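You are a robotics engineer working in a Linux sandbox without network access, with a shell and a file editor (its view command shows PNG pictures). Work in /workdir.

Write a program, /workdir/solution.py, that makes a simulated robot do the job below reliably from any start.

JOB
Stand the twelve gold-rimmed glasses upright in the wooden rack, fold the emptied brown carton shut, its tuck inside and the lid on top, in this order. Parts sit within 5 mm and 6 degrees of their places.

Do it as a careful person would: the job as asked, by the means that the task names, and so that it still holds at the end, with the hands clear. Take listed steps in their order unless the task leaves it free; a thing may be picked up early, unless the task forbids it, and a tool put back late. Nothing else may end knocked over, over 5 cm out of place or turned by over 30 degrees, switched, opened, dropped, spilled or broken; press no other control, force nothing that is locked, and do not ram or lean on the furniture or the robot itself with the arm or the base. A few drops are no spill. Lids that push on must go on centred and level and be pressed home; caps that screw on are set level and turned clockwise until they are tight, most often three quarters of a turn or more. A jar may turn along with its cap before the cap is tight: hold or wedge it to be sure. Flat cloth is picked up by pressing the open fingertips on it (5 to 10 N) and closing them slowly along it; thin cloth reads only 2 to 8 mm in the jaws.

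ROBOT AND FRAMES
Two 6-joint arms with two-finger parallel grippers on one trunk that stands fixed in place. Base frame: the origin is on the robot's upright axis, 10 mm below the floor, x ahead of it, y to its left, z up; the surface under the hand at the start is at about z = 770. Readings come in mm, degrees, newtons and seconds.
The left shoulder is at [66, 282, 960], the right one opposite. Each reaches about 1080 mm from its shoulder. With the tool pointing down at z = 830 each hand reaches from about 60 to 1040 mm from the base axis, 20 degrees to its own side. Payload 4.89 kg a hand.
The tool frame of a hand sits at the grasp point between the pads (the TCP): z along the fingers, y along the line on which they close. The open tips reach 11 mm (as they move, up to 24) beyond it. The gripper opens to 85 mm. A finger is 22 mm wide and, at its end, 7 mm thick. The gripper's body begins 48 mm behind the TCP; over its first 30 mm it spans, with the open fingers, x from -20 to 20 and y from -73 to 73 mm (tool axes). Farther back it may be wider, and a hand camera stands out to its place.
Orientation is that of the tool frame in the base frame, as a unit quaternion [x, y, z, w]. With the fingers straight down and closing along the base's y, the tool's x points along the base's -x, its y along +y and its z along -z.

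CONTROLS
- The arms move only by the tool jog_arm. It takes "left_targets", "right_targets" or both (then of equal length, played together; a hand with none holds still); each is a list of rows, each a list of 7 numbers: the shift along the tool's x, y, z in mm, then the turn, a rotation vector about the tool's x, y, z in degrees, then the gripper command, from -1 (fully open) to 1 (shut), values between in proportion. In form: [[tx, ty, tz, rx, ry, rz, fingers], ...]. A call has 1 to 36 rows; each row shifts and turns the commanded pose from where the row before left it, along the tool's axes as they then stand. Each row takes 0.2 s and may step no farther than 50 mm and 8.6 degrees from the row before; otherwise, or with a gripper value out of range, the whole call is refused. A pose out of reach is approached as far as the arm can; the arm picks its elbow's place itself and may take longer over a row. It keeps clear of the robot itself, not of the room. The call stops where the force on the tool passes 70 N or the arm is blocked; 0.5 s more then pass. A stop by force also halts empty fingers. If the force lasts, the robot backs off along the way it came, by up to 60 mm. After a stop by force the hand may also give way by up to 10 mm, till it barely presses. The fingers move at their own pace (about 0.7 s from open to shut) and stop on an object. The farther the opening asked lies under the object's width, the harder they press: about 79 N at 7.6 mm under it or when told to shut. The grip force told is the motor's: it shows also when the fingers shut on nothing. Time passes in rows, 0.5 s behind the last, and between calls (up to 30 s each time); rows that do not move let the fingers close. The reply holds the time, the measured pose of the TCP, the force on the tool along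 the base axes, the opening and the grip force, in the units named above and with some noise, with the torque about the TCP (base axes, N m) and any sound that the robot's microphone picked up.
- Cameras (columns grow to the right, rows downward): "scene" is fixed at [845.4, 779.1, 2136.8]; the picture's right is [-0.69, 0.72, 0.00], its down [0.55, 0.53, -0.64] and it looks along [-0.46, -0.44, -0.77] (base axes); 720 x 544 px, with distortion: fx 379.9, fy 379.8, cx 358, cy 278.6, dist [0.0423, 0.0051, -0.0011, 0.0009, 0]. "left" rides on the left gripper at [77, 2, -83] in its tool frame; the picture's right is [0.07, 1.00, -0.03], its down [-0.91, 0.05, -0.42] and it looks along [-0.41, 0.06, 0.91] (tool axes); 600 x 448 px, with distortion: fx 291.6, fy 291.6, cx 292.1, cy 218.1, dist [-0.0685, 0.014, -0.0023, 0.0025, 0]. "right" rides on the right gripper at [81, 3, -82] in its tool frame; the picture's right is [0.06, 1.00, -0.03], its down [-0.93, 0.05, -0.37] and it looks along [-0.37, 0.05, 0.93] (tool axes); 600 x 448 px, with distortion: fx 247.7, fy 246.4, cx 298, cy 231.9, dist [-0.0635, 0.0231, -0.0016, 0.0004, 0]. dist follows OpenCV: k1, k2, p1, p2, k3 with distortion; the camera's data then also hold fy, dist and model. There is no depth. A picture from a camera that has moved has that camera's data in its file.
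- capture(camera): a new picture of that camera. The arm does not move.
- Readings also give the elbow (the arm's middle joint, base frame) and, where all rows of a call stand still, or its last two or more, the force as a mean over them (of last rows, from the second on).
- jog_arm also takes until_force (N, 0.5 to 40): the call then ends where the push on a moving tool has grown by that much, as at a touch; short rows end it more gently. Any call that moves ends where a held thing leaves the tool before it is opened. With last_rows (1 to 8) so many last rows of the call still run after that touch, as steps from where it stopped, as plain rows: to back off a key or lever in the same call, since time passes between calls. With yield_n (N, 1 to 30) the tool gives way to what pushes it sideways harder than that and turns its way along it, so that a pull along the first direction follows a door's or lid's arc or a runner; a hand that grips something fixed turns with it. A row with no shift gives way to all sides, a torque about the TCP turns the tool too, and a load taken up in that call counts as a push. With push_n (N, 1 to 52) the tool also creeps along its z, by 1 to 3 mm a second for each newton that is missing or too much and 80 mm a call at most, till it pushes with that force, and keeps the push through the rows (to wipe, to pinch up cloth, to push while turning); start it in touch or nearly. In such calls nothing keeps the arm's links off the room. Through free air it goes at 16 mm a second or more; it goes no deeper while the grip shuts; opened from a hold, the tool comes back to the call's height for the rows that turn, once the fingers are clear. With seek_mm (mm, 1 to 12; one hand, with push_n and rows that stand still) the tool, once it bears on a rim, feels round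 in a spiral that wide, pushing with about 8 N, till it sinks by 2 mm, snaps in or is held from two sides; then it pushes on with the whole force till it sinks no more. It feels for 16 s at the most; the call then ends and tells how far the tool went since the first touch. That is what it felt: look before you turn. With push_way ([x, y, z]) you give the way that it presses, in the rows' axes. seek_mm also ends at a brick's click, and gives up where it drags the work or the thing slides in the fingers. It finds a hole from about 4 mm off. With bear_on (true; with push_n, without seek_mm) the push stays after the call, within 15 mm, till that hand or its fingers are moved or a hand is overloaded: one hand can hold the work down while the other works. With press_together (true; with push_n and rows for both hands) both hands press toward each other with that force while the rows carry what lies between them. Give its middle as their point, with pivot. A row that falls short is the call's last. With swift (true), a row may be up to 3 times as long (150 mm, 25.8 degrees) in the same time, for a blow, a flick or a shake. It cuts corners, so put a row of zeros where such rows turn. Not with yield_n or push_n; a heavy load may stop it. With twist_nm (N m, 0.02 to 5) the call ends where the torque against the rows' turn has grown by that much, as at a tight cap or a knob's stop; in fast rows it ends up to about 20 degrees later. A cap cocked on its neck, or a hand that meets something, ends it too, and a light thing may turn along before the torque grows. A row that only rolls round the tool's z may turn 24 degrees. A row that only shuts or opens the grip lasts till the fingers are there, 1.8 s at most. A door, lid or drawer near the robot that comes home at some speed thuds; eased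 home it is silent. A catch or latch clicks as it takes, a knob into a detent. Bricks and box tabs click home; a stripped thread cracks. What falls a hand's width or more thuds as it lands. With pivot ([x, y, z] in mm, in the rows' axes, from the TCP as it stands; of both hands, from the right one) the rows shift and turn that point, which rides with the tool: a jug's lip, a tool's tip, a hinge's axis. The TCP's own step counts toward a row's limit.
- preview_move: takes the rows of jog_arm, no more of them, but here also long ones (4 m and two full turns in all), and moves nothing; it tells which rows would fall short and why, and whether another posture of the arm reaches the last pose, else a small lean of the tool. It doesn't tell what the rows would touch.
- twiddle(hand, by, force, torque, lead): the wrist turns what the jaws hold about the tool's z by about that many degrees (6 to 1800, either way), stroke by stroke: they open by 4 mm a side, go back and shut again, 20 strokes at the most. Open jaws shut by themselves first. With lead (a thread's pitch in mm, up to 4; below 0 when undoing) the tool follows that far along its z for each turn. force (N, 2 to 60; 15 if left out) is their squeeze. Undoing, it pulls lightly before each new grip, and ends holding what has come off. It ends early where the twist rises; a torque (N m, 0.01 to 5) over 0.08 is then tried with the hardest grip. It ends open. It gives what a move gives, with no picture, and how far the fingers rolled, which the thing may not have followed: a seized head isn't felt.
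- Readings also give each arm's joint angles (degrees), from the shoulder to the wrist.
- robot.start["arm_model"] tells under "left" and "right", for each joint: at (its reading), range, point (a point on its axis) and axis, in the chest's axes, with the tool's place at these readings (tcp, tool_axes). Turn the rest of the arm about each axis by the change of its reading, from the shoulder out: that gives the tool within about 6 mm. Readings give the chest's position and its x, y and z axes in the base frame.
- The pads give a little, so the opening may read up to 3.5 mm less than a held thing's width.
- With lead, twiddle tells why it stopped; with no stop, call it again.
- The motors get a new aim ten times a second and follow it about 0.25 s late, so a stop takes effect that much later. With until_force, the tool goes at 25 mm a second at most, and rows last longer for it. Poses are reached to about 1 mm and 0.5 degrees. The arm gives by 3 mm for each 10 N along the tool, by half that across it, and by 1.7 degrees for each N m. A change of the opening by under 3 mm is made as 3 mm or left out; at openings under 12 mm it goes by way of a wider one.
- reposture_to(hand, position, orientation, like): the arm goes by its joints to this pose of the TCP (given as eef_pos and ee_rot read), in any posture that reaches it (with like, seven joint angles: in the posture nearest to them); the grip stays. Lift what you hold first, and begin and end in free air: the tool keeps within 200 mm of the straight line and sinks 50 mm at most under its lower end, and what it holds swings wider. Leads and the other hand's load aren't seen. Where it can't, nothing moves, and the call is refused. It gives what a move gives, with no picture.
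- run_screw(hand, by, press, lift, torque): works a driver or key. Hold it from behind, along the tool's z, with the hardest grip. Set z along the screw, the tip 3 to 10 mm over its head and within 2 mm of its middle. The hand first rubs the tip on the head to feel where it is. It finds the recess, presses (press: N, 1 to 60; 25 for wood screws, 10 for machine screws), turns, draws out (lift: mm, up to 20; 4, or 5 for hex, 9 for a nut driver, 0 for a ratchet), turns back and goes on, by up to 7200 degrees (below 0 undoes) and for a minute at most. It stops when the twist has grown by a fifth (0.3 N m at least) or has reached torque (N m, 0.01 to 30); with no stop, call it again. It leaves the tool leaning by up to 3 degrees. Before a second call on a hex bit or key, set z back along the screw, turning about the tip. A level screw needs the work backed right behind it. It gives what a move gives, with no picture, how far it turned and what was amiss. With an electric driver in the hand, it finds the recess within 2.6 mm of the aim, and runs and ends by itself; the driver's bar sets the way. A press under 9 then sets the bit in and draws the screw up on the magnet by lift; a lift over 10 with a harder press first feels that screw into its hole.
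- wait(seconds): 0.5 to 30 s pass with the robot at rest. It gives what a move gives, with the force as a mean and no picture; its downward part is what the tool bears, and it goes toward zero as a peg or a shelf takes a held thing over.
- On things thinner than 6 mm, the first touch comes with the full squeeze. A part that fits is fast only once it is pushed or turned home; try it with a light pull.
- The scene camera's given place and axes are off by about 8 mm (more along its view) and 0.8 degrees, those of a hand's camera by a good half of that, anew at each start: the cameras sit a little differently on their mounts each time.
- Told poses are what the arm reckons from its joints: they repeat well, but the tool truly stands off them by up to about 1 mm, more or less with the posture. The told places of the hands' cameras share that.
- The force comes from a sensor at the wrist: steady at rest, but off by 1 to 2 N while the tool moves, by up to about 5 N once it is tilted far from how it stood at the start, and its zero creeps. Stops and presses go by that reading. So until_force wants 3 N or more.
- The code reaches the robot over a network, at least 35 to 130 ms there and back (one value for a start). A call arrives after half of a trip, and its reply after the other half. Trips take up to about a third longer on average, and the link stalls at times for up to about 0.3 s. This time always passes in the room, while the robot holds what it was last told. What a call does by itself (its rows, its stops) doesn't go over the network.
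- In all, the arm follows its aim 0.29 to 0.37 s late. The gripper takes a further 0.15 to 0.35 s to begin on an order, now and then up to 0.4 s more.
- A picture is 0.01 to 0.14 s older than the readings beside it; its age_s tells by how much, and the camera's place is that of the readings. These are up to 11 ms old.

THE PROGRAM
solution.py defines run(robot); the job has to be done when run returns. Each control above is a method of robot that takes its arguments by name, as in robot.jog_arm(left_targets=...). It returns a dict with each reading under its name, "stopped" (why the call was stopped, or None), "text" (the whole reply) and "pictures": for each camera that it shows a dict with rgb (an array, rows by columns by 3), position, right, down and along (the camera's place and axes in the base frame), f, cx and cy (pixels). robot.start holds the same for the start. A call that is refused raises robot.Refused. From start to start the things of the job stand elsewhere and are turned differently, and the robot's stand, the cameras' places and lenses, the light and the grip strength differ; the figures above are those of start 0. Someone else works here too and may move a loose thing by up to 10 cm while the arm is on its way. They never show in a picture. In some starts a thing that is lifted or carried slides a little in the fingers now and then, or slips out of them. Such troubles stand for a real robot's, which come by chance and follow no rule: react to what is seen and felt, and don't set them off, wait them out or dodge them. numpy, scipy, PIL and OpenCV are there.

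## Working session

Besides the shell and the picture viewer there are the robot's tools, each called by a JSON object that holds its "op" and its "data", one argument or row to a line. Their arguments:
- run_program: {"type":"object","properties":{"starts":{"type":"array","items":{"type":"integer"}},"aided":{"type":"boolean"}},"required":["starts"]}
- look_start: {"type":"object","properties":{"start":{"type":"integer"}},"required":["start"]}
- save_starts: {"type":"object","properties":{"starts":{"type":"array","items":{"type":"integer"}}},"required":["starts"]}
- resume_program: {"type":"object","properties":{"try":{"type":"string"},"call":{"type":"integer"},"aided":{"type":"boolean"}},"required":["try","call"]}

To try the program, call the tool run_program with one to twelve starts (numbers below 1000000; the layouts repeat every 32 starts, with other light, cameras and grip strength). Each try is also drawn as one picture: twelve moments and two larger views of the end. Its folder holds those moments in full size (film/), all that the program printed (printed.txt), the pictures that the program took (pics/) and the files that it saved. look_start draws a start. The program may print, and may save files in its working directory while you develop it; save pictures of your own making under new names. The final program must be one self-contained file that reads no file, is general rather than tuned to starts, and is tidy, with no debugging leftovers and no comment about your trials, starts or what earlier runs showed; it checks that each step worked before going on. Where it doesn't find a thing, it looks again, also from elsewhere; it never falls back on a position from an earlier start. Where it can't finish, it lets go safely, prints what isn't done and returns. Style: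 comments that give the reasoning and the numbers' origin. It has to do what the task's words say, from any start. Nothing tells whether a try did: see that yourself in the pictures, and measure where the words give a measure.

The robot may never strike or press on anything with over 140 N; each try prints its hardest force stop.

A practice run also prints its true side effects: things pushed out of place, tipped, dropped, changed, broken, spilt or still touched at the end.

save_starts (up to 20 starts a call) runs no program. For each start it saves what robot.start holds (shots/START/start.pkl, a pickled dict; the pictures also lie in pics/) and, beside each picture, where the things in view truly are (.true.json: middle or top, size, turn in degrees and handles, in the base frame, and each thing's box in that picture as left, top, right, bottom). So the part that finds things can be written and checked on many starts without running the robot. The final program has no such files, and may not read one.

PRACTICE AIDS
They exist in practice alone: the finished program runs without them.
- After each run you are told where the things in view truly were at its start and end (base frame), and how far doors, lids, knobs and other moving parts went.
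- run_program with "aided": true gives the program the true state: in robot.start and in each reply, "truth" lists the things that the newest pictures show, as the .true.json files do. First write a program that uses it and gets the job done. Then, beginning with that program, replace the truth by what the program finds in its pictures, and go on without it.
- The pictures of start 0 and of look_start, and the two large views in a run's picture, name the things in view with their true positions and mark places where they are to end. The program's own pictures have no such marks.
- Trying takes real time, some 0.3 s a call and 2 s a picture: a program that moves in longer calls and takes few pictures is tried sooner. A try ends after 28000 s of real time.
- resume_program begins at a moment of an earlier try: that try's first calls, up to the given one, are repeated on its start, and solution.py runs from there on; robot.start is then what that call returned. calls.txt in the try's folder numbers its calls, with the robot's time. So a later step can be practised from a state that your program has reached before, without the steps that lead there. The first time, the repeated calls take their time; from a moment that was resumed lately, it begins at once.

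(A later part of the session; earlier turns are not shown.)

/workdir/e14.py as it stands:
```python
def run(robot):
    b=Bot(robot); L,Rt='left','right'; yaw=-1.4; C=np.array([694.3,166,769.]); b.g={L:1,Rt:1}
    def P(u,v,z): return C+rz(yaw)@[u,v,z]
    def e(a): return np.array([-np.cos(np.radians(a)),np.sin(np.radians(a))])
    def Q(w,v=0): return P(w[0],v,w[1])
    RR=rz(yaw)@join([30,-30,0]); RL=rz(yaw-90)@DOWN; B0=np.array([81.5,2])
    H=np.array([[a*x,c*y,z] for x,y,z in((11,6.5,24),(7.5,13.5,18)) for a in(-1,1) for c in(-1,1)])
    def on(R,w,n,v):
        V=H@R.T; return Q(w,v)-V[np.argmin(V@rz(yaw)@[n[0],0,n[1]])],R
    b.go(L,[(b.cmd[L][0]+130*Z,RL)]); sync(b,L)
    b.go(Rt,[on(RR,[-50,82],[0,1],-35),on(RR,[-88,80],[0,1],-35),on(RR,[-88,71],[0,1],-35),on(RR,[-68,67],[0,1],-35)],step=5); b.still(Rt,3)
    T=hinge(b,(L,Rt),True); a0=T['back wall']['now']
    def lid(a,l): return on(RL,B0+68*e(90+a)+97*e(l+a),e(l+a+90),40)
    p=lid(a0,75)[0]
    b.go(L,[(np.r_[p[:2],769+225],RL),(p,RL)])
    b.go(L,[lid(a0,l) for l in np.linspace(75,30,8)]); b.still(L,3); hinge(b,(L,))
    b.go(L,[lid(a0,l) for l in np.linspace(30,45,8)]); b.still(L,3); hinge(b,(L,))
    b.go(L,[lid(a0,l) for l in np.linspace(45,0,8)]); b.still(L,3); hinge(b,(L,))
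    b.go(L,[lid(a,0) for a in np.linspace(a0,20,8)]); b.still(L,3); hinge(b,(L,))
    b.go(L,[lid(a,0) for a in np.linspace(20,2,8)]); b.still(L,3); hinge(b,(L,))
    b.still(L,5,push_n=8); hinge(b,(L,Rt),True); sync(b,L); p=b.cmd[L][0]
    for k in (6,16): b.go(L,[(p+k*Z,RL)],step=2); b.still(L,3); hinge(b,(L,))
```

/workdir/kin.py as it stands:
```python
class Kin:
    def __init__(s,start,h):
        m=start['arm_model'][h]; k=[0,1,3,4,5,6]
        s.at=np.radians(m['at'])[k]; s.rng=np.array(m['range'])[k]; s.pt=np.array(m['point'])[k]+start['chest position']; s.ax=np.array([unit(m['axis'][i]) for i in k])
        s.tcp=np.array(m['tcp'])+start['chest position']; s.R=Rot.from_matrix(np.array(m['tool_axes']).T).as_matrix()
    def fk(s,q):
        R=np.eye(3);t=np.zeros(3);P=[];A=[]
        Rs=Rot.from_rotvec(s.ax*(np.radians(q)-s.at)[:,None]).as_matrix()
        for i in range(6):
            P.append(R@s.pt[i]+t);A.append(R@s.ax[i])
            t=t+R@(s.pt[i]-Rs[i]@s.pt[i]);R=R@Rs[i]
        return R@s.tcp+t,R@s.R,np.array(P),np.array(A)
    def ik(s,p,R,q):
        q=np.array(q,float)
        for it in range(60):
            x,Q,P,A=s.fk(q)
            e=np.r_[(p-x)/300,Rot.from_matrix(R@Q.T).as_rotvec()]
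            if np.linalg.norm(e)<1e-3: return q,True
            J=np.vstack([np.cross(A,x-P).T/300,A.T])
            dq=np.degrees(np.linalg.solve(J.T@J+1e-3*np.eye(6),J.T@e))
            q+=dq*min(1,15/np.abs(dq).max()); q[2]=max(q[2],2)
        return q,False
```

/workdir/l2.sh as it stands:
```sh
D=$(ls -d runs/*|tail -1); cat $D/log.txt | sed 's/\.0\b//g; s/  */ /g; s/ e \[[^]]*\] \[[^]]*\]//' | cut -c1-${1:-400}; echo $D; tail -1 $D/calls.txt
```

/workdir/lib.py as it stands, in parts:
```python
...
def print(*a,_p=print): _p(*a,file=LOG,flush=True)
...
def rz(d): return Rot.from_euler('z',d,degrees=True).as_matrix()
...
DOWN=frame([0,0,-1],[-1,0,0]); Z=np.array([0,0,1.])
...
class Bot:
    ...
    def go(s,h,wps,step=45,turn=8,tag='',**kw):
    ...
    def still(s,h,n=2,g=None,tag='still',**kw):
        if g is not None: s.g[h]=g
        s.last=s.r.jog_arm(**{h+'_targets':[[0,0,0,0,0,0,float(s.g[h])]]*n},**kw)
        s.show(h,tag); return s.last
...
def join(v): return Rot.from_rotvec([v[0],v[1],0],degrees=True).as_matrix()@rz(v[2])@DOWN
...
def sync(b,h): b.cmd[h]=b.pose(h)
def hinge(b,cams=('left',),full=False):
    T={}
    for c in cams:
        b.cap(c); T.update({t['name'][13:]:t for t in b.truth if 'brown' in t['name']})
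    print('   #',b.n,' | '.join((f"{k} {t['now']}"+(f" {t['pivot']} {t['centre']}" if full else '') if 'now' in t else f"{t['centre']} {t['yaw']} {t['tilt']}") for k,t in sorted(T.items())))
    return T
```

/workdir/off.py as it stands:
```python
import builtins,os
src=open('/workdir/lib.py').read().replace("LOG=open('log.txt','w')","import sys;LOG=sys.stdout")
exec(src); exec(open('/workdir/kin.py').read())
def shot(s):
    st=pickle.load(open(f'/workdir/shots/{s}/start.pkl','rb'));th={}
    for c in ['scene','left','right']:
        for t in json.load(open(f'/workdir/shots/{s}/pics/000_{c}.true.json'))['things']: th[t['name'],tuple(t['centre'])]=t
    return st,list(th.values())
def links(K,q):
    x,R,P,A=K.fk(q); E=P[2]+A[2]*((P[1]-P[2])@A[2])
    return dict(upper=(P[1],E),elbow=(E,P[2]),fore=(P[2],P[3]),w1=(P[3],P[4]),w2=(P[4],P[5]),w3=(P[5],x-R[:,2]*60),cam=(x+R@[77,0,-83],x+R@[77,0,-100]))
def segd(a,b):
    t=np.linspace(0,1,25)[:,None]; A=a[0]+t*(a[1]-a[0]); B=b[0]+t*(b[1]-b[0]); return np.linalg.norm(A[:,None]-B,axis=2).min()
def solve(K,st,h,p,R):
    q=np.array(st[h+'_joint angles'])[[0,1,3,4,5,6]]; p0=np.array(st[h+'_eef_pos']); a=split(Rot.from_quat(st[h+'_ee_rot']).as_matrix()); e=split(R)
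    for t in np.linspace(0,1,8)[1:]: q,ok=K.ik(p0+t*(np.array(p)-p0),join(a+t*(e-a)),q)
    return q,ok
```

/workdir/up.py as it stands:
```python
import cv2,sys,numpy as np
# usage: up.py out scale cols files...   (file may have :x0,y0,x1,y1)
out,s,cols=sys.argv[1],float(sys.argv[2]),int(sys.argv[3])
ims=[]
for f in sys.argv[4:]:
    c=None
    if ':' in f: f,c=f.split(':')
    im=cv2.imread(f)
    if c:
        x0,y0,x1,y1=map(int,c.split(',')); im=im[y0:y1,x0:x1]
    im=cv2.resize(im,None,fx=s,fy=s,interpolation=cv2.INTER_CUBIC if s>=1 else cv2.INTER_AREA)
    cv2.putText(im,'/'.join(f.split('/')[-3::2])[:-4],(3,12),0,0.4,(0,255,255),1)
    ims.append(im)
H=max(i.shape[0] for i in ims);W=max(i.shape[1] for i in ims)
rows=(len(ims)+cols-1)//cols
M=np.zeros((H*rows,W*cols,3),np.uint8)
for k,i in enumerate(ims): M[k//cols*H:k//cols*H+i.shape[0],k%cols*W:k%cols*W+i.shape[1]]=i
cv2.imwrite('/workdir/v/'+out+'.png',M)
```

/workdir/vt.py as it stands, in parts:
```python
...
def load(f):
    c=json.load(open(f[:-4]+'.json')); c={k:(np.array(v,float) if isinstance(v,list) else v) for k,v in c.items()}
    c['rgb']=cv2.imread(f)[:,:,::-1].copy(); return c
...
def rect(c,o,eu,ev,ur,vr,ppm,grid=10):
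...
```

{"op": "resume_program", "data": {
  "try": "runs/024_start0",
  "call": 314,
  "aided": true
}}

```text
start 0: the program crashed; ended at 591 s after 5 calls; force stops 0; side effects: none; picture: runs/025_start0/film.png
truly, at the start (base frame, mm): wooden glass rack middle [694.0, -105.0, 778.0], turned -74.0 degrees; gold-rimmed shot glass middle [853.0, 236.0, 803.0], turned -93.0 degrees; gold-rimmed shot glass middle [850.0, 185.0, 803.0], turned -93.0 degrees; gold-rimmed shot glass middle [848.0, 134.0, 803.0], turned -93.0 degrees; gold-rimmed shot glass middle [845.0, 82.0, 803.0], turned -93.0 degrees; gold-rimmed shot glass middle [800.0, 239.0, 803.0], turned -93.0 degrees; gold-rimmed shot glass middle [798.0, 188.0, 803.0], turned -93.0 degrees; gold-rimmed shot glass middle [795.0, 136.0, 803.0], turned -93.0 degrees; gold-rimmed shot glass middle [792.0, 85.0, 803.0], turned -93.0 degrees; gold-rimmed shot glass middle [748.0, 242.0, 803.0], turned -93.0 degrees; gold-rimmed shot glass middle [745.0, 190.0, 803.0], turned -93.0 degrees; gold-rimmed shot glass middle [742.0, 139.0, 803.0], turned -93.0 degrees; gold-rimmed shot glass middle [739.0, 88.0, 803.0], turned -93.0 degrees; brown carton middle [796.0, 162.0, 802.0], turned -93.0 degrees; kitchen scale tare button middle [664.0, 374.0, 789.0], slid to -0.0 (shut 0.0, open 2.0); brown carton slotted tuck middle [604.0, 172.0, 782.0], turned to 40.0 degrees (shut 0.0, open 80.0)
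truly, at the end (base frame, mm): wooden glass rack middle [694.0, -106.0, 778.0], turned -74.0 degrees; gold-rimmed shot glass middle [719.0, -196.0, 809.0], turned 65.0 degrees; gold-rimmed shot glass middle [645.0, -153.0, 809.0], turned -94.0 degrees; gold-rimmed shot glass middle [659.0, -212.0, 809.0], turned 70.0 degrees; gold-rimmed shot glass middle [702.0, -136.0, 809.0], turned 63.0 degrees; gold-rimmed shot glass middle [625.0, -93.0, 809.0], turned -94.0 degrees; gold-rimmed shot glass middle [780.0, -178.0, 809.0], turned 64.0 degrees; gold-rimmed shot glass middle [726.0, 0.0, 809.0], turned -94.0 degrees; gold-rimmed shot glass middle [763.0, -118.0, 809.0], turned 65.0 degrees; gold-rimmed shot glass middle [666.0, -17.0, 809.0], turned -94.0 degrees; gold-rimmed shot glass middle [745.0, -58.0, 809.0], turned 68.0 degrees; brown carton middle [694.0, 166.0, 802.0], turned -91.0 degrees; brown carton front wall middle [580.0, 167.0, 771.0], turned to 90.0 degrees (shut 0.0, open 90.0); brown carton top flap middle [526.0, 168.0, 787.0], turned to 54.5 degrees (shut 0.0, open 100.0); brown carton slotted tuck middle [510.0, 168.0, 810.0], turned to 0.4 degrees (shut 0.0, open 80.0); brown carton lid middle [854.0, 164.0, 870.0], turned to 61.0 degrees (shut 0.0, open 100.0)
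truly, parts that move: kitchen scale tare button slides from 0 (shut) to 2 (open) mm: -0 at the start, -0 to -0 on the way, -0 at the end; brown carton slotted tuck turns from 0 (shut) to 80 (open) degrees: 40 at the start, -0.8 to 40.1 on the way, 0.4 at the end; brown carton top flap turns from 0 (shut) to 100 (open) degrees: 88.1 at the start, -0 to 91.2 on the way, 54.5 at the end; brown carton front wall turns from 0 (shut) to 90 (open) degrees: 90 at the start, 90 to 90 on the way, 90 at the end; brown carton lid turns from 0 (shut) to 100 (open) degrees: 61 at the start, 61 to 61 on the way, 61 at the end
Traceback (most recent call last):
  File "solution.py", line 114, in run
    T=hinge(b,(L,Rt),True); a0=T['back wall']['now']
                               ~^^^^^^^^^^^^^
KeyError: 'back wall'
```

```bash
cd /workdir && bash l2.sh 420 | grep -v "^go.*[0-9] $"; D=$(ls -d runs/*|tail -1); rm v/a.png; python3 up.py a .5 4 $(ls $D/pics/*.png|tail -12)
```

```text
still r t 590.7 [622.8 125.5 862.5] F [-0.85, -2.32, -0.03] gap 0 63.7 
 # 2 [694, 166, 802] -91 0 | front wall 90 [613, 167, 771] [580, 167, 771] | top flap 54.5 [547, 167, 771] [526, 168, 787]
runs/025_start0
319 591.0 s capture
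```

View /workdir/v/a.png

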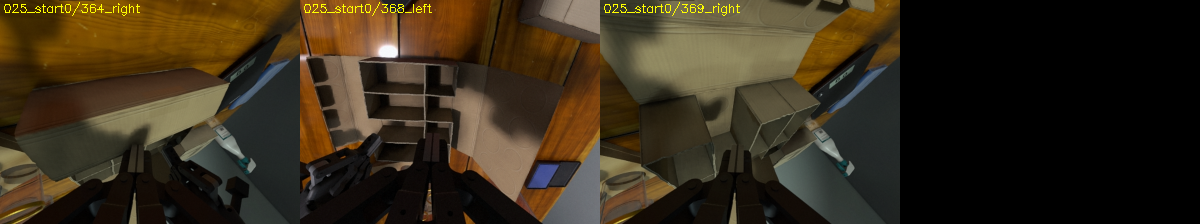

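```bash
cd /workdir && python3 - <<'E'
s=open('e14.py').read()
a=s.index("    b.go(L,[(b.cmd[L][0]+130"); z=s.index("    def lid")
s=s[:a]+"""    b.cmd[Rt]=(b.cmd[Rt][0]-2*Z,b.cmd[Rt][1])
    b.go(Rt,[on(RR,[-50,70],[0,1],-35),on(RR,[-67,69.5],[0,1],-35)],step=5); b.still(Rt,4,push_n=8,push_way=[float(x) for x in RR.T@-Z],bear_on=True)
    b.go(L,[(b.cmd[L][0]+130*Z+[30,0,0],RL)]); sync(b,L)
    T=hinge(b,(L,Rt),True); a0=49
"""+s[z:]
open('e14.py','w').write(s)
E
cat lib.py e14.py > solution.py
```

```text
(no output)
```

{"op": "resume_program", "data": {
  "try": "runs/024_start0",
  "call": 306,
  "aided": true
}}

```text
start 0: the program ran to its end; ended at 613 s after 30 calls; force stops 0; side effects: dozen carton lid is still touched; dozen carton flap is still touched; picture: runs/026_start0/film.png
truly, at the start (base frame, mm): wooden glass rack middle [694.0, -105.0, 778.0], turned -74.0 degrees; gold-rimmed shot glass middle [853.0, 236.0, 803.0], turned -93.0 degrees; gold-rimmed shot glass middle [850.0, 185.0, 803.0], turned -93.0 degrees; gold-rimmed shot glass middle [848.0, 134.0, 803.0], turned -93.0 degrees; gold-rimmed shot glass middle [845.0, 82.0, 803.0], turned -93.0 degrees; gold-rimmed shot glass middle [800.0, 239.0, 803.0], turned -93.0 degrees; gold-rimmed shot glass middle [798.0, 188.0, 803.0], turned -93.0 degrees; gold-rimmed shot glass middle [795.0, 136.0, 803.0], turned -93.0 degrees; gold-rimmed shot glass middle [792.0, 85.0, 803.0], turned -93.0 degrees; gold-rimmed shot glass middle [748.0, 242.0, 803.0], turned -93.0 degrees; gold-rimmed shot glass middle [745.0, 190.0, 803.0], turned -93.0 degrees; gold-rimmed shot glass middle [742.0, 139.0, 803.0], turned -93.0 degrees; gold-rimmed shot glass middle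 [739.0, 88.0, 803.0], turned -93.0 degrees; brown carton middle [796.0, 162.0, 802.0], turned -93.0 degrees; kitchen scale tare button middle [664.0, 374.0, 789.0], slid to -0.0 (shut 0.0, open 2.0); brown carton slotted tuck middle [604.0, 172.0, 782.0], turned to 40.0 degrees (shut 0.0, open 80.0)
truly, at the end (base frame, mm): wooden glass rack middle [694.0, -106.0, 778.0], turned -74.0 degrees; gold-rimmed shot glass middle [687.0, -76.0, 809.0], turned -94.0 degrees; gold-rimmed shot glass middle [719.0, -196.0, 809.0], turned 65.0 degrees; gold-rimmed shot glass middle [645.0, -153.0, 809.0], turned -94.0 degrees; gold-rimmed shot glass middle [659.0, -212.0, 809.0], turned 70.0 degrees; gold-rimmed shot glass middle [702.0, -136.0, 809.0], turned 63.0 degrees; gold-rimmed shot glass middle [625.0, -93.0, 809.0], turned -94.0 degrees; gold-rimmed shot glass middle [780.0, -178.0, 809.0], turned 64.0 degrees; gold-rimmed shot glass middle [726.0, 0.0, 809.0], turned -94.0 degrees; gold-rimmed shot glass middle [611.0, -34.0, 809.0], turned -94.0 degrees; gold-rimmed shot glass middle [763.0, -118.0, 809.0], turned 65.0 degrees; gold-rimmed shot glass middle [666.0, -17.0, 809.0], turned -94.0 degrees; gold-rimmed shot glass middle [745.0, -58.0, 809.0], turned 68.0 degrees; brown carton middle [686.0, 164.0, 802.0], turned -92.0 degrees; brown carton top flap middle [631.0, 166.0, 837.0], turned to -0.0 degrees (shut 0.0, open 100.0); brown carton slotted tuck middle [658.0, 165.0, 827.0], turned to 0.3 degrees (shut 0.0, open 80.0)
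truly, parts that move: kitchen scale tare button slides from 0 (shut) to 2 (open) mm: -0 at the start, -0 to -0 on the way, -0 at the end; brown carton slotted tuck turns from 0 (shut) to 80 (open) degrees: 40 at the start, -0.8 to 40.1 on the way, 0.3 at the end; brown carton top flap turns from 0 (shut) to 100 (open) degrees: 88.1 at the start, -0 to 91.2 on the way, -0 at the end; brown carton lid turns from 0 (shut) to 100 (open) degrees: 2.2 at the start, -0 to 2.2 on the way, -0 at the end
```

```bash
cd /workdir && bash l2.sh 420 | grep -v "^go.*[0-9] $" | sed "s/{'right_still pressing with': 8}//"; D=$(ls -d runs/*|tail -1); rm v/a.png; python3 up.py a .5 4 $(ls $D/pics/*.png|tail -12)
```

```text
still r t 581 [623.9 125.6 863. ] F [1.04, -2.79, 6.2] gap 0 62.6 
go l t 582.4 [771.1 217.2 983.1] F [0.6, 0.6, -0.5] gap 0 62.4 {'right_still pressing with': 8, 'heard': 'thud'}
 # 2 [686, 164, 802] -92 0 | slotted tuck 0.3 [658, 165, 837] [658, 165, 827] | top flap -0 [605, 167, 837] [631, 166, 837]
go l t 584.4 [896. 192.9 913.8] F [0.5, 0.7, -0.3] gap 0 63 
go l t 586.9 [823.4 195.2 928.5] F [0.9, 0.9, -0.1] gap 0 62.9 
still l t 588.3 [823.4 195.1 928.3] F [0.8, 0.71, -0.17] gap 0 62.9 
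 # 3 [686, 164, 802] -92 0 | slotted tuck 0.3 | top flap -0
go l t 590.8 [848.3 194.3 930.2] F [0, 0.3, -0.5] gap 0 62.9 
still l t 592.2 [848.3 194.2 930.2] F [0.15, 0.26, -0.31] gap 0 62.8 
 # 4 [686, 164, 802] -92 0 | slotted tuck 0.3 | top flap -0
go l t 594.7 [778. 196.1 906.4] F [0.9, 0.4, -0.4] gap 0 63.4 
still l t 596.1 [778. 196.1 906.1] F [0.67, 0.4, -0.35] gap 0 63.3 
 # 5 [686, 164, 802] -92 0 | lid 2.1 | top flap -0
go l t 598.7 [715.8 215.8 891.7] F [0.4, 0.3, -0.2] gap 0 63.2 {'right_still pressing with': 8, 'heard': 'thud'}
still l t 600 [715.8 215.7 891.7] F [0.42, 0.44, -0.23] gap 0 63.4 
 # 6 [686, 164, 802] -92 0 | slotted tuck 0.3 | top flap -0
go l t 602.6 [689.7 217. 865.7] F [0.4, 0.3, -0.1] gap 0 63 
still l t 604 [689.7 216.8 865.9] F [0.43, 0.29, -0.13] gap 0 62.3 
 # 7 [686, 164, 802] -92 0 | lid -0 | top flap -0
still l t 605.9 [689.8 216.9 863.1] F [-0.95, 0.68, 6.6] gap 0 68.8 {'right_still pressing with': 8, 'heard': 'thud'}
 # 9 [686, 164, 802] -92 0 | lid -0 [767, 162, 839] [705, 164, 839] | top flap -0 [605, 167, 837] [631, 166, 837]
go l t 607.6 [689.5 216.7 865.6] F [0.4, 0.6, -0.4] gap 0 63.2 
still l t 609 [689.5 216.7 865.8] F [0.42, 0.53, -0.15] gap 0 62.8 
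 # 10 [686, 164, 802] -92 0 | lid -0 | top flap -0
go l t 610.9 [688.7 216.8 875.5] F [0.8, 0.9, -0.6] gap 0 63.5 
still l t 612.3 [688.7 216.8 875.4] F [0.46, 0.89, -0.68] gap 0 62.7 
 # 11 [686, 164, 802] -92 0 | slotted tuck 0.3 | top flap -0
runs/026_start0
336 612.5 s capture
```

View /workdir/v/a.png

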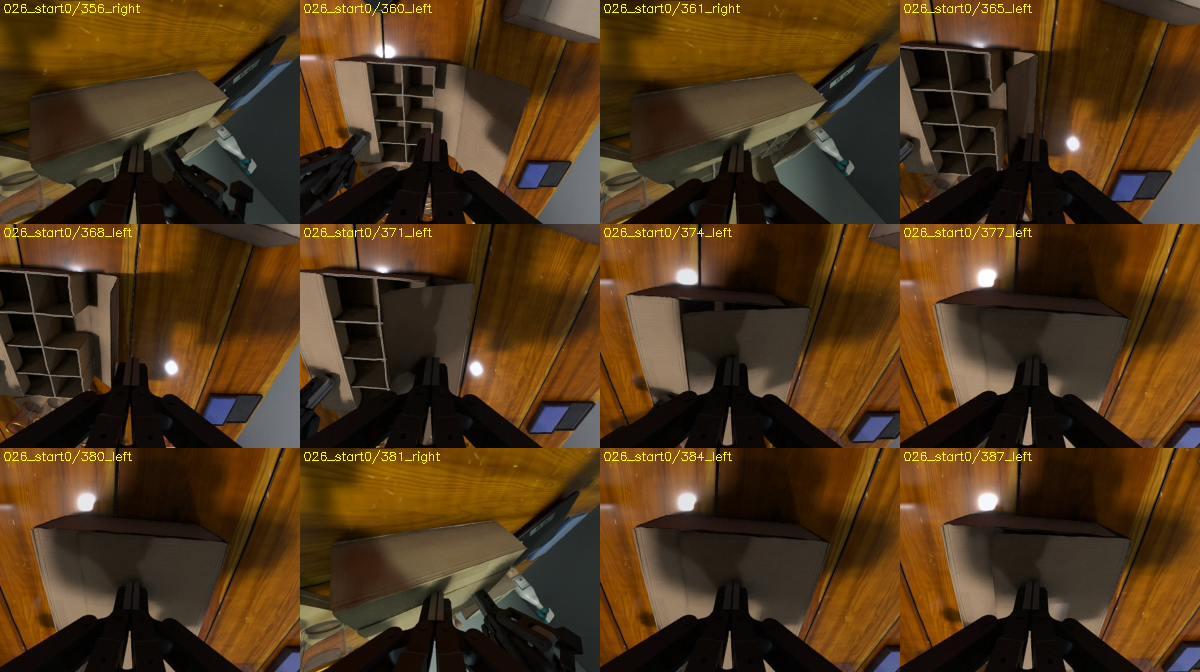

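```bash
cd /workdir && cat > e15.py <<'E'
def run(robot):
    b=Bot(robot); L,Rt='left','right'; b.g={L:1,Rt:1}
    p,RL=b.cmd[L]
    for f,w in ((6,30),(15,0),(30,0),(48,0)):
        b.go(L,[(p-11*Z,RL)],step=4); b.still(L,8,push_n=f)
        if w:
            for k in range(2): print(robot.wait(seconds=w).get('heard'))
        sync(b,L); b.go(L,[(p+(f*.33+8)*Z,RL)],step=4); sync(b,L); hinge(b,(L,),True)
E
cat lib.py e15.py > solution.py
```

```text
(no output)
```

{"op": "resume_program", "data": {
  "try": "runs/026_start0",
  "call": 336,
  "aided": true
}}

```text
start 0: the program ran to its end; ended at 700 s after 18 calls; force stops 0; side effects: dozen carton lid is still touched; dozen carton flap is still touched; picture: runs/027_start0/film.png
truly, at the start (base frame, mm): wooden glass rack middle [694.0, -105.0, 778.0], turned -74.0 degrees; gold-rimmed shot glass middle [853.0, 236.0, 803.0], turned -93.0 degrees; gold-rimmed shot glass middle [850.0, 185.0, 803.0], turned -93.0 degrees; gold-rimmed shot glass middle [848.0, 134.0, 803.0], turned -93.0 degrees; gold-rimmed shot glass middle [845.0, 82.0, 803.0], turned -93.0 degrees; gold-rimmed shot glass middle [800.0, 239.0, 803.0], turned -93.0 degrees; gold-rimmed shot glass middle [798.0, 188.0, 803.0], turned -93.0 degrees; gold-rimmed shot glass middle [795.0, 136.0, 803.0], turned -93.0 degrees; gold-rimmed shot glass middle [792.0, 85.0, 803.0], turned -93.0 degrees; gold-rimmed shot glass middle [748.0, 242.0, 803.0], turned -93.0 degrees; gold-rimmed shot glass middle [745.0, 190.0, 803.0], turned -93.0 degrees; gold-rimmed shot glass middle [742.0, 139.0, 803.0], turned -93.0 degrees; gold-rimmed shot glass middle [739.0, 88.0, 803.0], turned -93.0 degrees; brown carton middle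 [796.0, 162.0, 802.0], turned -93.0 degrees; kitchen scale tare button middle [664.0, 374.0, 789.0], slid to -0.0 (shut 0.0, open 2.0); brown carton slotted tuck middle [604.0, 172.0, 782.0], turned to 40.0 degrees (shut 0.0, open 80.0)
truly, at the end (base frame, mm): wooden glass rack middle [694.0, -106.0, 778.0], turned -74.0 degrees; gold-rimmed shot glass middle [687.0, -76.0, 809.0], turned -94.0 degrees; gold-rimmed shot glass middle [719.0, -196.0, 809.0], turned 65.0 degrees; gold-rimmed shot glass middle [645.0, -153.0, 809.0], turned -94.0 degrees; gold-rimmed shot glass middle [659.0, -212.0, 809.0], turned 70.0 degrees; gold-rimmed shot glass middle [702.0, -136.0, 809.0], turned 63.0 degrees; gold-rimmed shot glass middle [625.0, -93.0, 809.0], turned -94.0 degrees; gold-rimmed shot glass middle [780.0, -178.0, 809.0], turned 64.0 degrees; gold-rimmed shot glass middle [726.0, 0.0, 809.0], turned -94.0 degrees; gold-rimmed shot glass middle [611.0, -34.0, 809.0], turned -94.0 degrees; gold-rimmed shot glass middle [763.0, -118.0, 809.0], turned 65.0 degrees; gold-rimmed shot glass middle [666.0, -17.0, 809.0], turned -94.0 degrees; gold-rimmed shot glass middle [745.0, -58.0, 809.0], turned 68.0 degrees; brown carton middle [687.0, 164.0, 802.0], turned -92.0 degrees; brown carton top flap middle [632.0, 166.0, 837.0], turned to -0.0 degrees (shut 0.0, open 100.0); brown carton slotted tuck middle [659.0, 165.0, 827.0], turned to 0.3 degrees (shut 0.0, open 80.0)
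truly, parts that move: kitchen scale tare button slides from 0 (shut) to 2 (open) mm: -0 at the start, -0 to -0 on the way, -0 at the end; brown carton slotted tuck turns from 0 (shut) to 80 (open) degrees: 40 at the start, 0.3 to 40 on the way, 0.3 at the end; brown carton top flap turns from 0 (shut) to 100 (open) degrees: -0 at the start, -0 to -0 on the way, -0 at the end; brown carton lid turns from 0 (shut) to 100 (open) degrees: 2.2 at the start, -0 to 2.2 on the way, -0 at the end
```

```bash
cd /workdir && bash l2.sh 420 | sed "s/'right_still pressing with': 8//"; D=$(ls -d runs/*|tail -1); rm v/a.png; python3 up.py a .6 4 $(ls $D/pics/*.png|tail -4)
```

```text
go l t 613.9 [689.3 216.9 864.8] F [1, 0.7, -0.3] gap 0 62.8 
still l t 616.3 [689.3 216.7 863.3] F [-0.1, 1.27, 5.38] gap 0 68.7 
None
None
go l t 679.6 [688.6 216.5 882.6] F [0.9, 0.6, -0.7] gap 0 63 
 # 1 [686, 164, 802] -92 0 | slotted tuck 0.3 [658, 165, 837] [658, 165, 827] | top flap -0 [605, 167, 837] [631, 166, 837]
go l t 681.5 [688.8 216.8 864.6] F [0.7, 0.6, 0] gap 0 62.4 
still l t 684.1 [688.9 216.4 863.1] F [-2.11, 1.11, 13.59] gap 0 68.4 
go l t 686.3 [688.8 216.9 880.9] F [0.6, 0.5, -0.4] gap 0 62.9 
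 # 2 [686, 164, 802] -92 0 | slotted tuck 0.3 [658, 165, 837] [658, 165, 827] | top flap -0 [605, 167, 837] [632, 166, 837]
go l t 688.2 [688.6 216.2 864.5] F [0.7, 0.5, -0.1] gap 0 62.9 
still l t 690.6 [689. 216. 862.8] F [-4.74, 2.14, 24.42] gap 0 69 
go l t 693 [688.3 217.3 879.1] F [0.8, 0.7, -0.8] gap 0 63.4 
 # 3 [687, 164, 802] -92 0 | slotted tuck 0.3 [658, 165, 837] [658, 165, 827] | top flap -0 [605, 167, 837] [632, 166, 837]
go l t 694.8 [689.1 215.8 864.6] F [0.8, 0.6, -0.5] gap 0 63.1 
still l t 697.2 [689.5 215.6 862.5] F [-7.06, 2.09, 35.51] gap 0 69 
go l t 700 [689.3 216.9 876.9] F [0.5, 0.6, -0.5] gap 0 62.9 
 # 4 [687, 164, 802] -92 0 | slotted tuck 0.3 [659, 165, 837] [659, 165, 827] | top flap -0 [606, 167, 837] [632, 166, 837]
runs/027_start0
354 700.1 s capture
```

View /workdir/v/a.png

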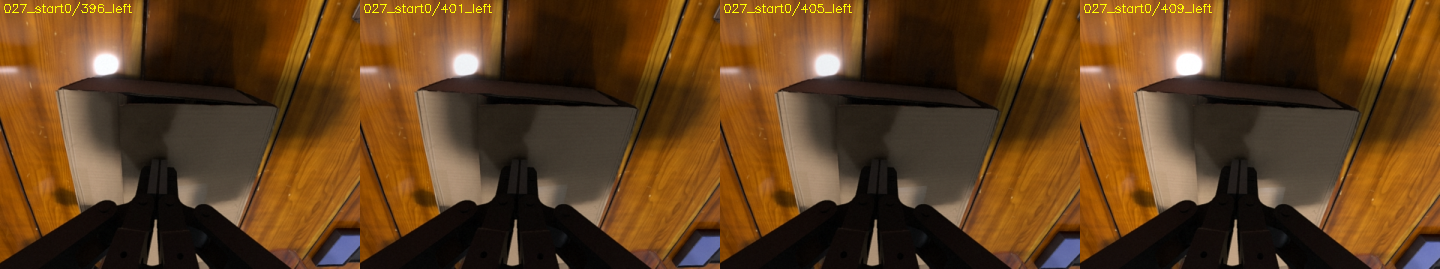

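```bash
cd /workdir && cat > hd.py <<'E'
yaw=-2.0; C=np.array([686.3,164,769.])
def P(u,v,z): return C+rz(yaw)@[u,v,z]
def e(a): return np.array([-np.cos(np.radians(a)),np.sin(np.radians(a))])
def Q(w,v=0): return P(w[0],v,w[1])
RR=rz(yaw)@join([30,-30,0]); RL=rz(yaw-90)@DOWN; B0=np.array([81.5,2]); F0=np.array([-81.5,2]); L,Rt='left','right'
H=np.array([[a*x,c*y,z] for x,y,z in((11,6.5,24),(7.5,13.5,18)) for a in(-1,1) for c in(-1,1)])
def on(R,w,n,v):
    V=H@R.T; return Q(w,v)-V[np.argmin(V@rz(yaw)@[n[0],0,n[1]])],R
def lid(a,l): return on(RL,B0+68*e(90+a)+97*e(l+a),e(l+a+90),40)
E
cat > e15.py <<'E'
def run(robot):
    b=Bot(robot); b.g={L:1,Rt:1}
    for a in (10,20,30): b.go(L,[lid(x,0) for x in np.linspace(a,a+10,8)]); hinge(b,(L,),True)
    for l in (0,25,50): b.go(L,[lid(40,x) for x in np.linspace(l,l+25,12)]); hinge(b,(L,),True)
    b.go(L,[(P(230,40,170),RL),(P(230,40,260),RL)],step=10); hinge(b,(L,),True)
E
cat lib.py hd.py e15.py > solution.py
```

```text
(no output)
```

{"op": "resume_program", "data": {
  "try": "runs/026_start0",
  "call": 336,
  "aided": true
}}

```text
start 0: the program crashed; ended at 633 s after 13 calls; force stops 0; side effects: dozen carton flap is still touched; picture: runs/028_start0/film.png
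truly, at the start (base frame, mm): wooden glass rack middle [694.0, -105.0, 778.0], turned -74.0 degrees; gold-rimmed shot glass middle [853.0, 236.0, 803.0], turned -93.0 degrees; gold-rimmed shot glass middle [850.0, 185.0, 803.0], turned -93.0 degrees; gold-rimmed shot glass middle [848.0, 134.0, 803.0], turned -93.0 degrees; gold-rimmed shot glass middle [845.0, 82.0, 803.0], turned -93.0 degrees; gold-rimmed shot glass middle [800.0, 239.0, 803.0], turned -93.0 degrees; gold-rimmed shot glass middle [798.0, 188.0, 803.0], turned -93.0 degrees; gold-rimmed shot glass middle [795.0, 136.0, 803.0], turned -93.0 degrees; gold-rimmed shot glass middle [792.0, 85.0, 803.0], turned -93.0 degrees; gold-rimmed shot glass middle [748.0, 242.0, 803.0], turned -93.0 degrees; gold-rimmed shot glass middle [745.0, 190.0, 803.0], turned -93.0 degrees; gold-rimmed shot glass middle [742.0, 139.0, 803.0], turned -93.0 degrees; gold-rimmed shot glass middle [739.0, 88.0, 803.0], turned -93.0 degrees; brown carton middle [796.0, 162.0, 802.0], turned -93.0 degrees; kitchen scale tare button middle [664.0, 374.0, 789.0], slid to -0.0 (shut 0.0, open 2.0); brown carton slotted tuck middle [604.0, 172.0, 782.0], turned to 40.0 degrees (shut 0.0, open 80.0)
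truly, at the end (base frame, mm): wooden glass rack middle [694.0, -106.0, 778.0], turned -74.0 degrees; gold-rimmed shot glass middle [687.0, -76.0, 809.0], turned -94.0 degrees; gold-rimmed shot glass middle [719.0, -196.0, 809.0], turned 65.0 degrees; gold-rimmed shot glass middle [645.0, -153.0, 809.0], turned -94.0 degrees; gold-rimmed shot glass middle [659.0, -212.0, 809.0], turned 70.0 degrees; gold-rimmed shot glass middle [702.0, -136.0, 809.0], turned 63.0 degrees; gold-rimmed shot glass middle [625.0, -93.0, 809.0], turned -94.0 degrees; gold-rimmed shot glass middle [780.0, -178.0, 809.0], turned 64.0 degrees; gold-rimmed shot glass middle [726.0, 0.0, 809.0], turned -94.0 degrees; gold-rimmed shot glass middle [611.0, -34.0, 809.0], turned -94.0 degrees; gold-rimmed shot glass middle [763.0, -118.0, 809.0], turned 65.0 degrees; gold-rimmed shot glass middle [666.0, -17.0, 809.0], turned -94.0 degrees; gold-rimmed shot glass middle [745.0, -58.0, 809.0], turned 68.0 degrees; brown carton middle [686.0, 164.0, 802.0], turned -92.0 degrees; brown carton top flap middle [631.0, 166.0, 837.0], turned to -0.0 degrees (shut 0.0, open 100.0); brown carton slotted tuck middle [658.0, 165.0, 827.0], turned to 0.3 degrees (shut 0.0, open 80.0)
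truly, parts that move: kitchen scale tare button slides from 0 (shut) to 2 (open) mm: -0 at the start, -0 to -0 on the way, -0 at the end; brown carton slotted tuck turns from 0 (shut) to 80 (open) degrees: 40 at the start, 0.3 to 40 on the way, 0.3 at the end; brown carton top flap turns from 0 (shut) to 100 (open) degrees: -0 at the start, -0 to -0 on the way, -0 at the end
Traceback (most recent call last):
  File "solution.py", line 116, in run
    b.go(L,[(P(230,40,170),RL),(P(230,40,260),RL)],step=10); hinge(b,(L,),True)
    ~~~~^^^^^^^^^^^^^^^^^^^^^^^^^^^^^^^^^^^^^^^^^^^^^^^^^^^
  File "solution.py", line 57, in go
    if 'out of reach' in s.last['text']: s.show(h,'REACH'); raise Exception('reach')
                                                            ^^^^^^^^^^^^^^^^^^^^^^^^
Exception: reach
```

```bash
cd /workdir && bash l2.sh 420 | sed "s/'right_still pressing with': 8//"; D=$(ls -d runs/*|tail -1); rm v/a.png; python3 up.py a .6 4 $(ls $D/pics/*.png|tail -7); python3 -c "
import pickle,glob
d=pickle.load(open(sorted(glob.glob('$D/cap*'))[-1],'rb'))
for t in d['truth']: print(t)" | cut -c1-600
```

```text
go l t 614.9 [708.7 214.3 892.3] F [0.3, 0.9, -0.6] gap 0 62.7 
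 # 1 [686, 164, 802] -92 0 | slotted tuck 0.3 [658, 165, 837] [658, 165, 827] | top flap -0 [605, 167, 837] [631, 166, 837]
go l t 617.4 [726.5 213.6 902.4] F [0.2, 0.4, -0.7] gap 0 62.9 
 # 2 [686, 164, 802] -92 0 | slotted tuck 0.3 [658, 165, 837] [658, 165, 827] | top flap -0 [605, 167, 837] [631, 166, 837]
go l t 620 [746.6 212.5 909.7] F [0.5, 1.1, -0.2] gap 0 62.7 
 # 3 [686, 164, 802] -92 0 | slotted tuck 0.3 [658, 165, 837] [658, 165, 827] | top flap -0 [605, 167, 837] [631, 166, 837]
go l t 623.3 [786.4 192.7 929.3] F [0, 0.9, -0.4] gap 0 63.1 
 # 4 [686, 164, 802] -92 0 | slotted tuck 0.3 [658, 165, 837] [658, 165, 827] | top flap -0 [605, 167, 837] [631, 166, 837]
go l t 626.7 [827.1 191. 938.2] F [0.4, 0.7, -0.6] gap 0 62.9 
 # 5 [686, 164, 802] -92 0 | slotted tuck 0.3 [658, 165, 837] [658, 165, 827] | top flap -0 [605, 167, 837] [631, 166, 837]
go l t 630 [868.1 189.8 928.6] F [0.1, 0.6, -0.1] gap 0 62.5 
 # 6 [686, 164, 802] -92 0 | slotted tuck 0.3 [658, 165, 837] [658, 165, 827] | top flap -0 [605, 167, 837] [631, 166, 837]
REACH l t 633.1 [917.1 195.5 973.7] F [1.2, 0.9, -0.6] gap 0 63.4 {'left hand out of reach, approached as far as the arm can': 'row 11 (row 11: joint 3 at its end (1 is at the shoulder); short by 10 mm and 0 degrees)'}
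runs/028_start0
349 633.1 s jog_arm
{'name': 'wooden glass rack', 'centre': [694.0, -106.0, 778.0], 'size': [255.0, 193.0, 18.0], 'yaw': -74.0, 'tilt': 0, 'foot_top_z': [769.0, 787.0]}
{'name': 'gold-rimmed shot glass', 'centre': [687.0, -76.0, 809.0], 'size': [46.0, 46.0, 63.0], 'yaw': -94.0, 'tilt': 0, 'foot_top_z': [777.0, 841.0]}
{'name': 'gold-rimmed shot glass', 'centre': [719.0, -196.0, 809.0], 'size': [46.0, 46.0, 63.0], 'yaw': 65.0, 'tilt': 0, 'foot_top_z': [777.0, 841.0]}
{'name': 'gold-rimmed shot glass', 'centre': [645.0, -153.0, 809.0], 'size': [46.0, 46.0, 63.0], 'yaw': -94.0, 'tilt': 0, 'foot_top_z': [777.0, 841.0]}
{'name': 'gold-rimmed shot glass', 'centre': [659.0, -212.0, 809.0], 'size': [46.0, 46.0, 63.0], 'yaw': 70.0, 'tilt': 0, 'foot_top_z': [777.0, 841.0]}
{'name': 'gold-rimmed shot glass', 'centre': [702.0, -136.0, 809.0], 'size': [46.0, 46.0, 63.0], 'yaw': 63.0, 'tilt': 0, 'foot_top_z': [777.0, 841.0]}
{'name': 'gold-rimmed shot glass', 'centre': [625.0, -93.0, 809.0], 'size': [46.0, 46.0, 63.0], 'yaw': -94.0, 'tilt': 0, 'foot_top_z': [777.0, 841.0]}
{'name': 'gold-rimmed shot glass', 'centre': [780.0, -178.0, 809.0], 'size': [46.0, 46.0, 63.0], 'yaw': 64.0, 'tilt': 0, 'foot_top_z': [777.0, 841.0]}
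{'name': 'gold-rimmed shot glass', 'centre': [726.0, 0.0, 809.0], 'size': [46.0, 46.0, 63.0], 'yaw': -94.0, 'tilt': 0, 'foot_top_z': [777.0, 841.0]}
{'name': 'gold-rimmed shot glass', 'centre': [611.0, -34.0, 809.0], 'size': [46.0, 46.0, 63.0], 'yaw': -94.0, 'tilt': 0, 'foot_top_z': [777.0, 841.0]}
{'name': 'gold-rimmed shot glass', 'centre': [763.0, -118.0, 809.0], 'size': [46.0, 46.0, 63.0], 'yaw': 65.0, 'tilt': 0, 'foot_top_z': [777.0, 841.0]}
{'name': 'gold-rimmed shot glass', 'centre': [666.0, -17.0, 809.0], 'size': [46.0, 46.0, 63.0], 'yaw': -94.0, 'tilt': 0, 'foot_top_z': [777.0, 841.0]}
{'name': 'gold-rimmed shot glass', 'centre': [745.0, -58.0, 809.0], 'size': [46.0, 46.0, 63.0], 'yaw': 68.0, 'tilt': 0, 'foot_top_z': [777.0, 841.0]}
{'name': 'brown carton', 'centre': [686.0, 164.0, 802.0], 'size': [207.0, 164.0, 65.0], 'yaw': -92.0, 'tilt': 0, 'foot_top_z': [769.0, 835.0]}
{'name': 'brown carton top flap', 'centre': [631.0, 166.0, 837.0], 'handles': [[656.0, 165.0, 837.0]], 'moves': 'turns', 'axis': [-0.03, -1.0, 0.0], 'pivot': [605.0, 167.0, 837.0], 'now': -0.0, 'shut_open': [0.0, 100.0]}
{'name': 'brown carton slotted tuck', 'centre': [658.0, 165.0, 827.0], 'moves': 'turns', 'axis': [0.03, 1.0, 0.0], 'pivot': [658.0, 165.0, 837.0], 'now': 0.3, 'shut_open': [0.0, 80.0]}
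```

View /workdir/v/a.png

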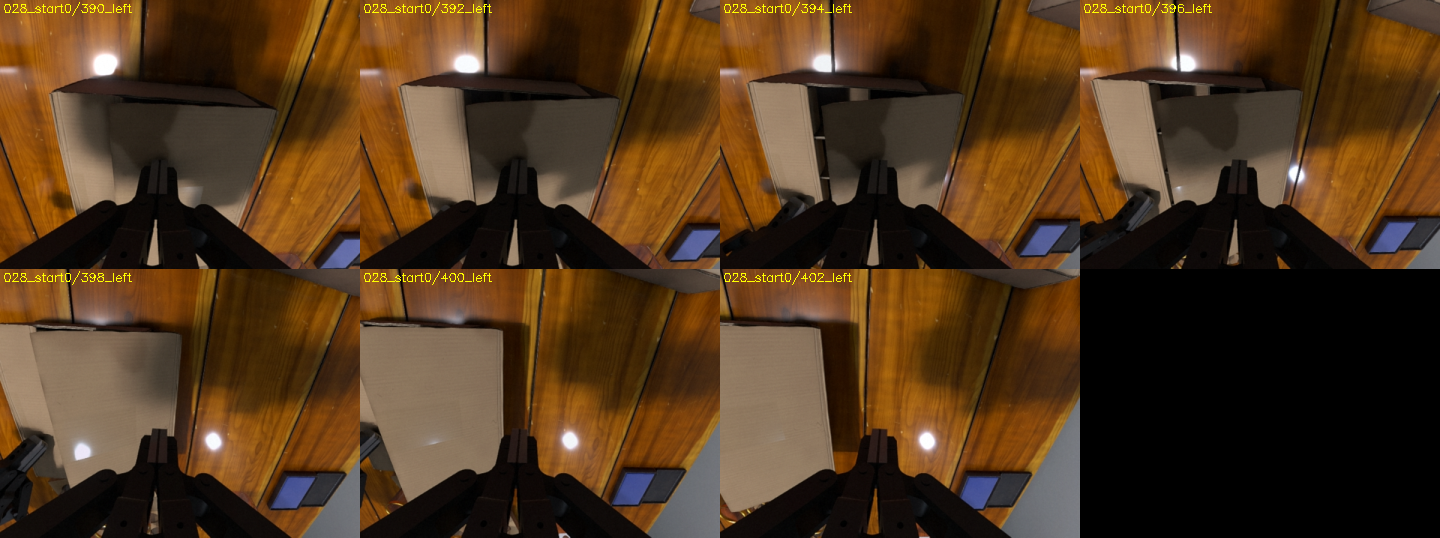

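```bash
cd /workdir && python3 up.py a 2.2 2 runs/028_start0/pics/398_left.png:0,180,320,448 runs/014_start0/pics/297_left.png:350,200,600,448 runs/024_start0/pics/355_right.png:100,180,420,448 runs/017_start0/pics/290_right.png:260,100,580,368; python3 -c "
exec(open('off.py').read())
seen={}
for s in range(32):
    for t in shot(s)[1]:
        if 'now' in t and t['name'] not in seen: seen[t['name']]=1; print(s,t)
"; cat runs/028_start0/printed.txt | tail -5; ls runs/028_start0
```

```text
0 {'name': 'kitchen scale tare button', 'centre': [664.0, 374.0, 789.0], 'handles': [[664.0, 374.0, 790.0]], 'moves': 'slides', 'axis': [0.0, 0.0, -1.0], 'now': -0.0, 'shut_open': [0.0, 2.0], 'box': [572, 241, 583, 249]}
0 {'name': 'brown carton slotted tuck', 'centre': [604.0, 172.0, 782.0], 'moves': 'turns', 'axis': [0.05, 1.0, 0.0], 'pivot': [597.0, 173.0, 774.0], 'now': 40.0, 'shut_open': [0.0, 80.0], 'box': [440, 200, 539, 221]}
12 {'name': 'brown carton top flap', 'centre': [600.0, 224.0, 769.0], 'handles': [[573.0, 224.0, 770.0]], 'moves': 'turns', 'axis': [0.01, -1.0, 0.0], 'pivot': [628.0, 224.0, 768.0], 'now': 87.1, 'shut_open': [0.0, 100.0], 'box': [417, 138, 570, 181]}
26 {'name': 'spare carton top flap', 'centre': [794.0, 534.0, 837.0], 'handles': [[820.0, 533.0, 837.0]], 'moves': 'turns', 'axis': [-0.04, -1.0, 0.0], 'pivot': [766.0, 535.0, 837.0], 'now': -0.0, 'shut_open': [0.0, 100.0]}
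26 {'name': 'spare carton front wall', 'centre': [766.0, 535.0, 803.0], 'handles': [[766.0, 535.0, 833.0]], 'moves': 'turns', 'axis': [-0.04, -1.0, 0.0], 'pivot': [766.0, 535.0, 768.0], 'now': -0.0, 'shut_open': [0.0, 90.0]}
    ~~~~^^^^^^^^^^^^^^^^^^^^^^^^^^^^^^^^^^^^^^^^^^^^^^^^^^^
  File "solution.py", line 57, in go
    if 'out of reach' in s.last['text']: s.show(h,'REACH'); raise Exception('reach')
                                                            ^^^^^^^^^^^^^^^^^^^^^^^^
Exception: reach
calls.txt
cap001_left.pkl
cap002_left.pkl
cap003_left.pkl
cap004_left.pkl
cap005_left.pkl
cap006_left.pkl
film
film.png
log.txt
pics
printed.txt
solution.py
```

View /workdir/v/a.png

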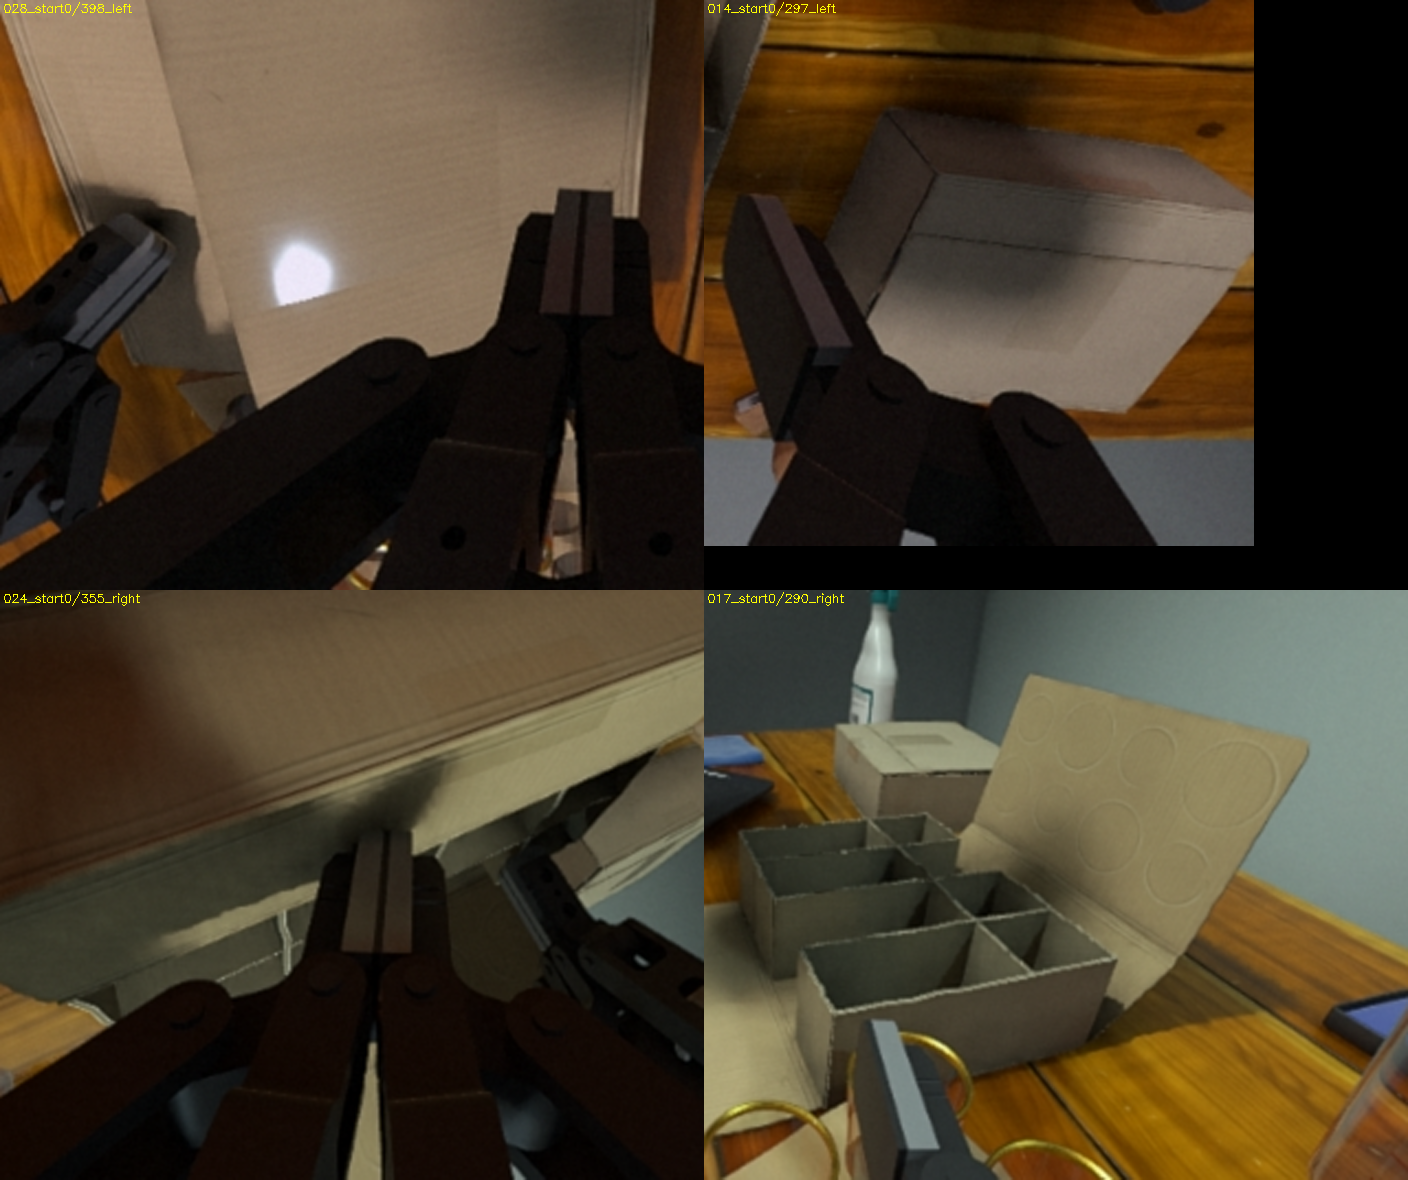

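```bash
cd /workdir && cat > t3.py <<'E'
exec(open('off.py').read()); exec(open('hd.py').read())
import vt,glob,sys
ims=[]
for f in sys.argv[1:]:
    d=pickle.load(open(f,'rb')); c={k:(np.array(v) if isinstance(v,list) else v) for k,v in d['pic'].items()}
    im=vt.rect(c,P(0,103,0),-Z,rz(yaw)[:,0],(-170,10),(-110,190),1.5,0)
    im=np.clip(im*1.7,0,255).astype(np.uint8)
    for a in range(0,50,10):
        for w in (B0+68*e(90+a),B0+68*e(90+a)+124*e(a)): cv2.circle(im,(int((w[0]+110)*1.5),int((170-w[1])*1.5)),2,(0,255,0),-1)
    ims.append(im)
while len(ims)%3: ims.append(ims[0]*0)
cv2.imwrite('v/a.png',np.vstack([np.hstack(ims[i:i+3]) for i in range(0,len(ims),3)]))
E
python3 t3.py runs/026_start0/cap00[5678]_left.pkl runs/026_start0/cap011_left.pkl runs/027_start0/cap001_left.pkl runs/028_start0/cap00[1-6]*.pkl
```

```text
(no output)
```

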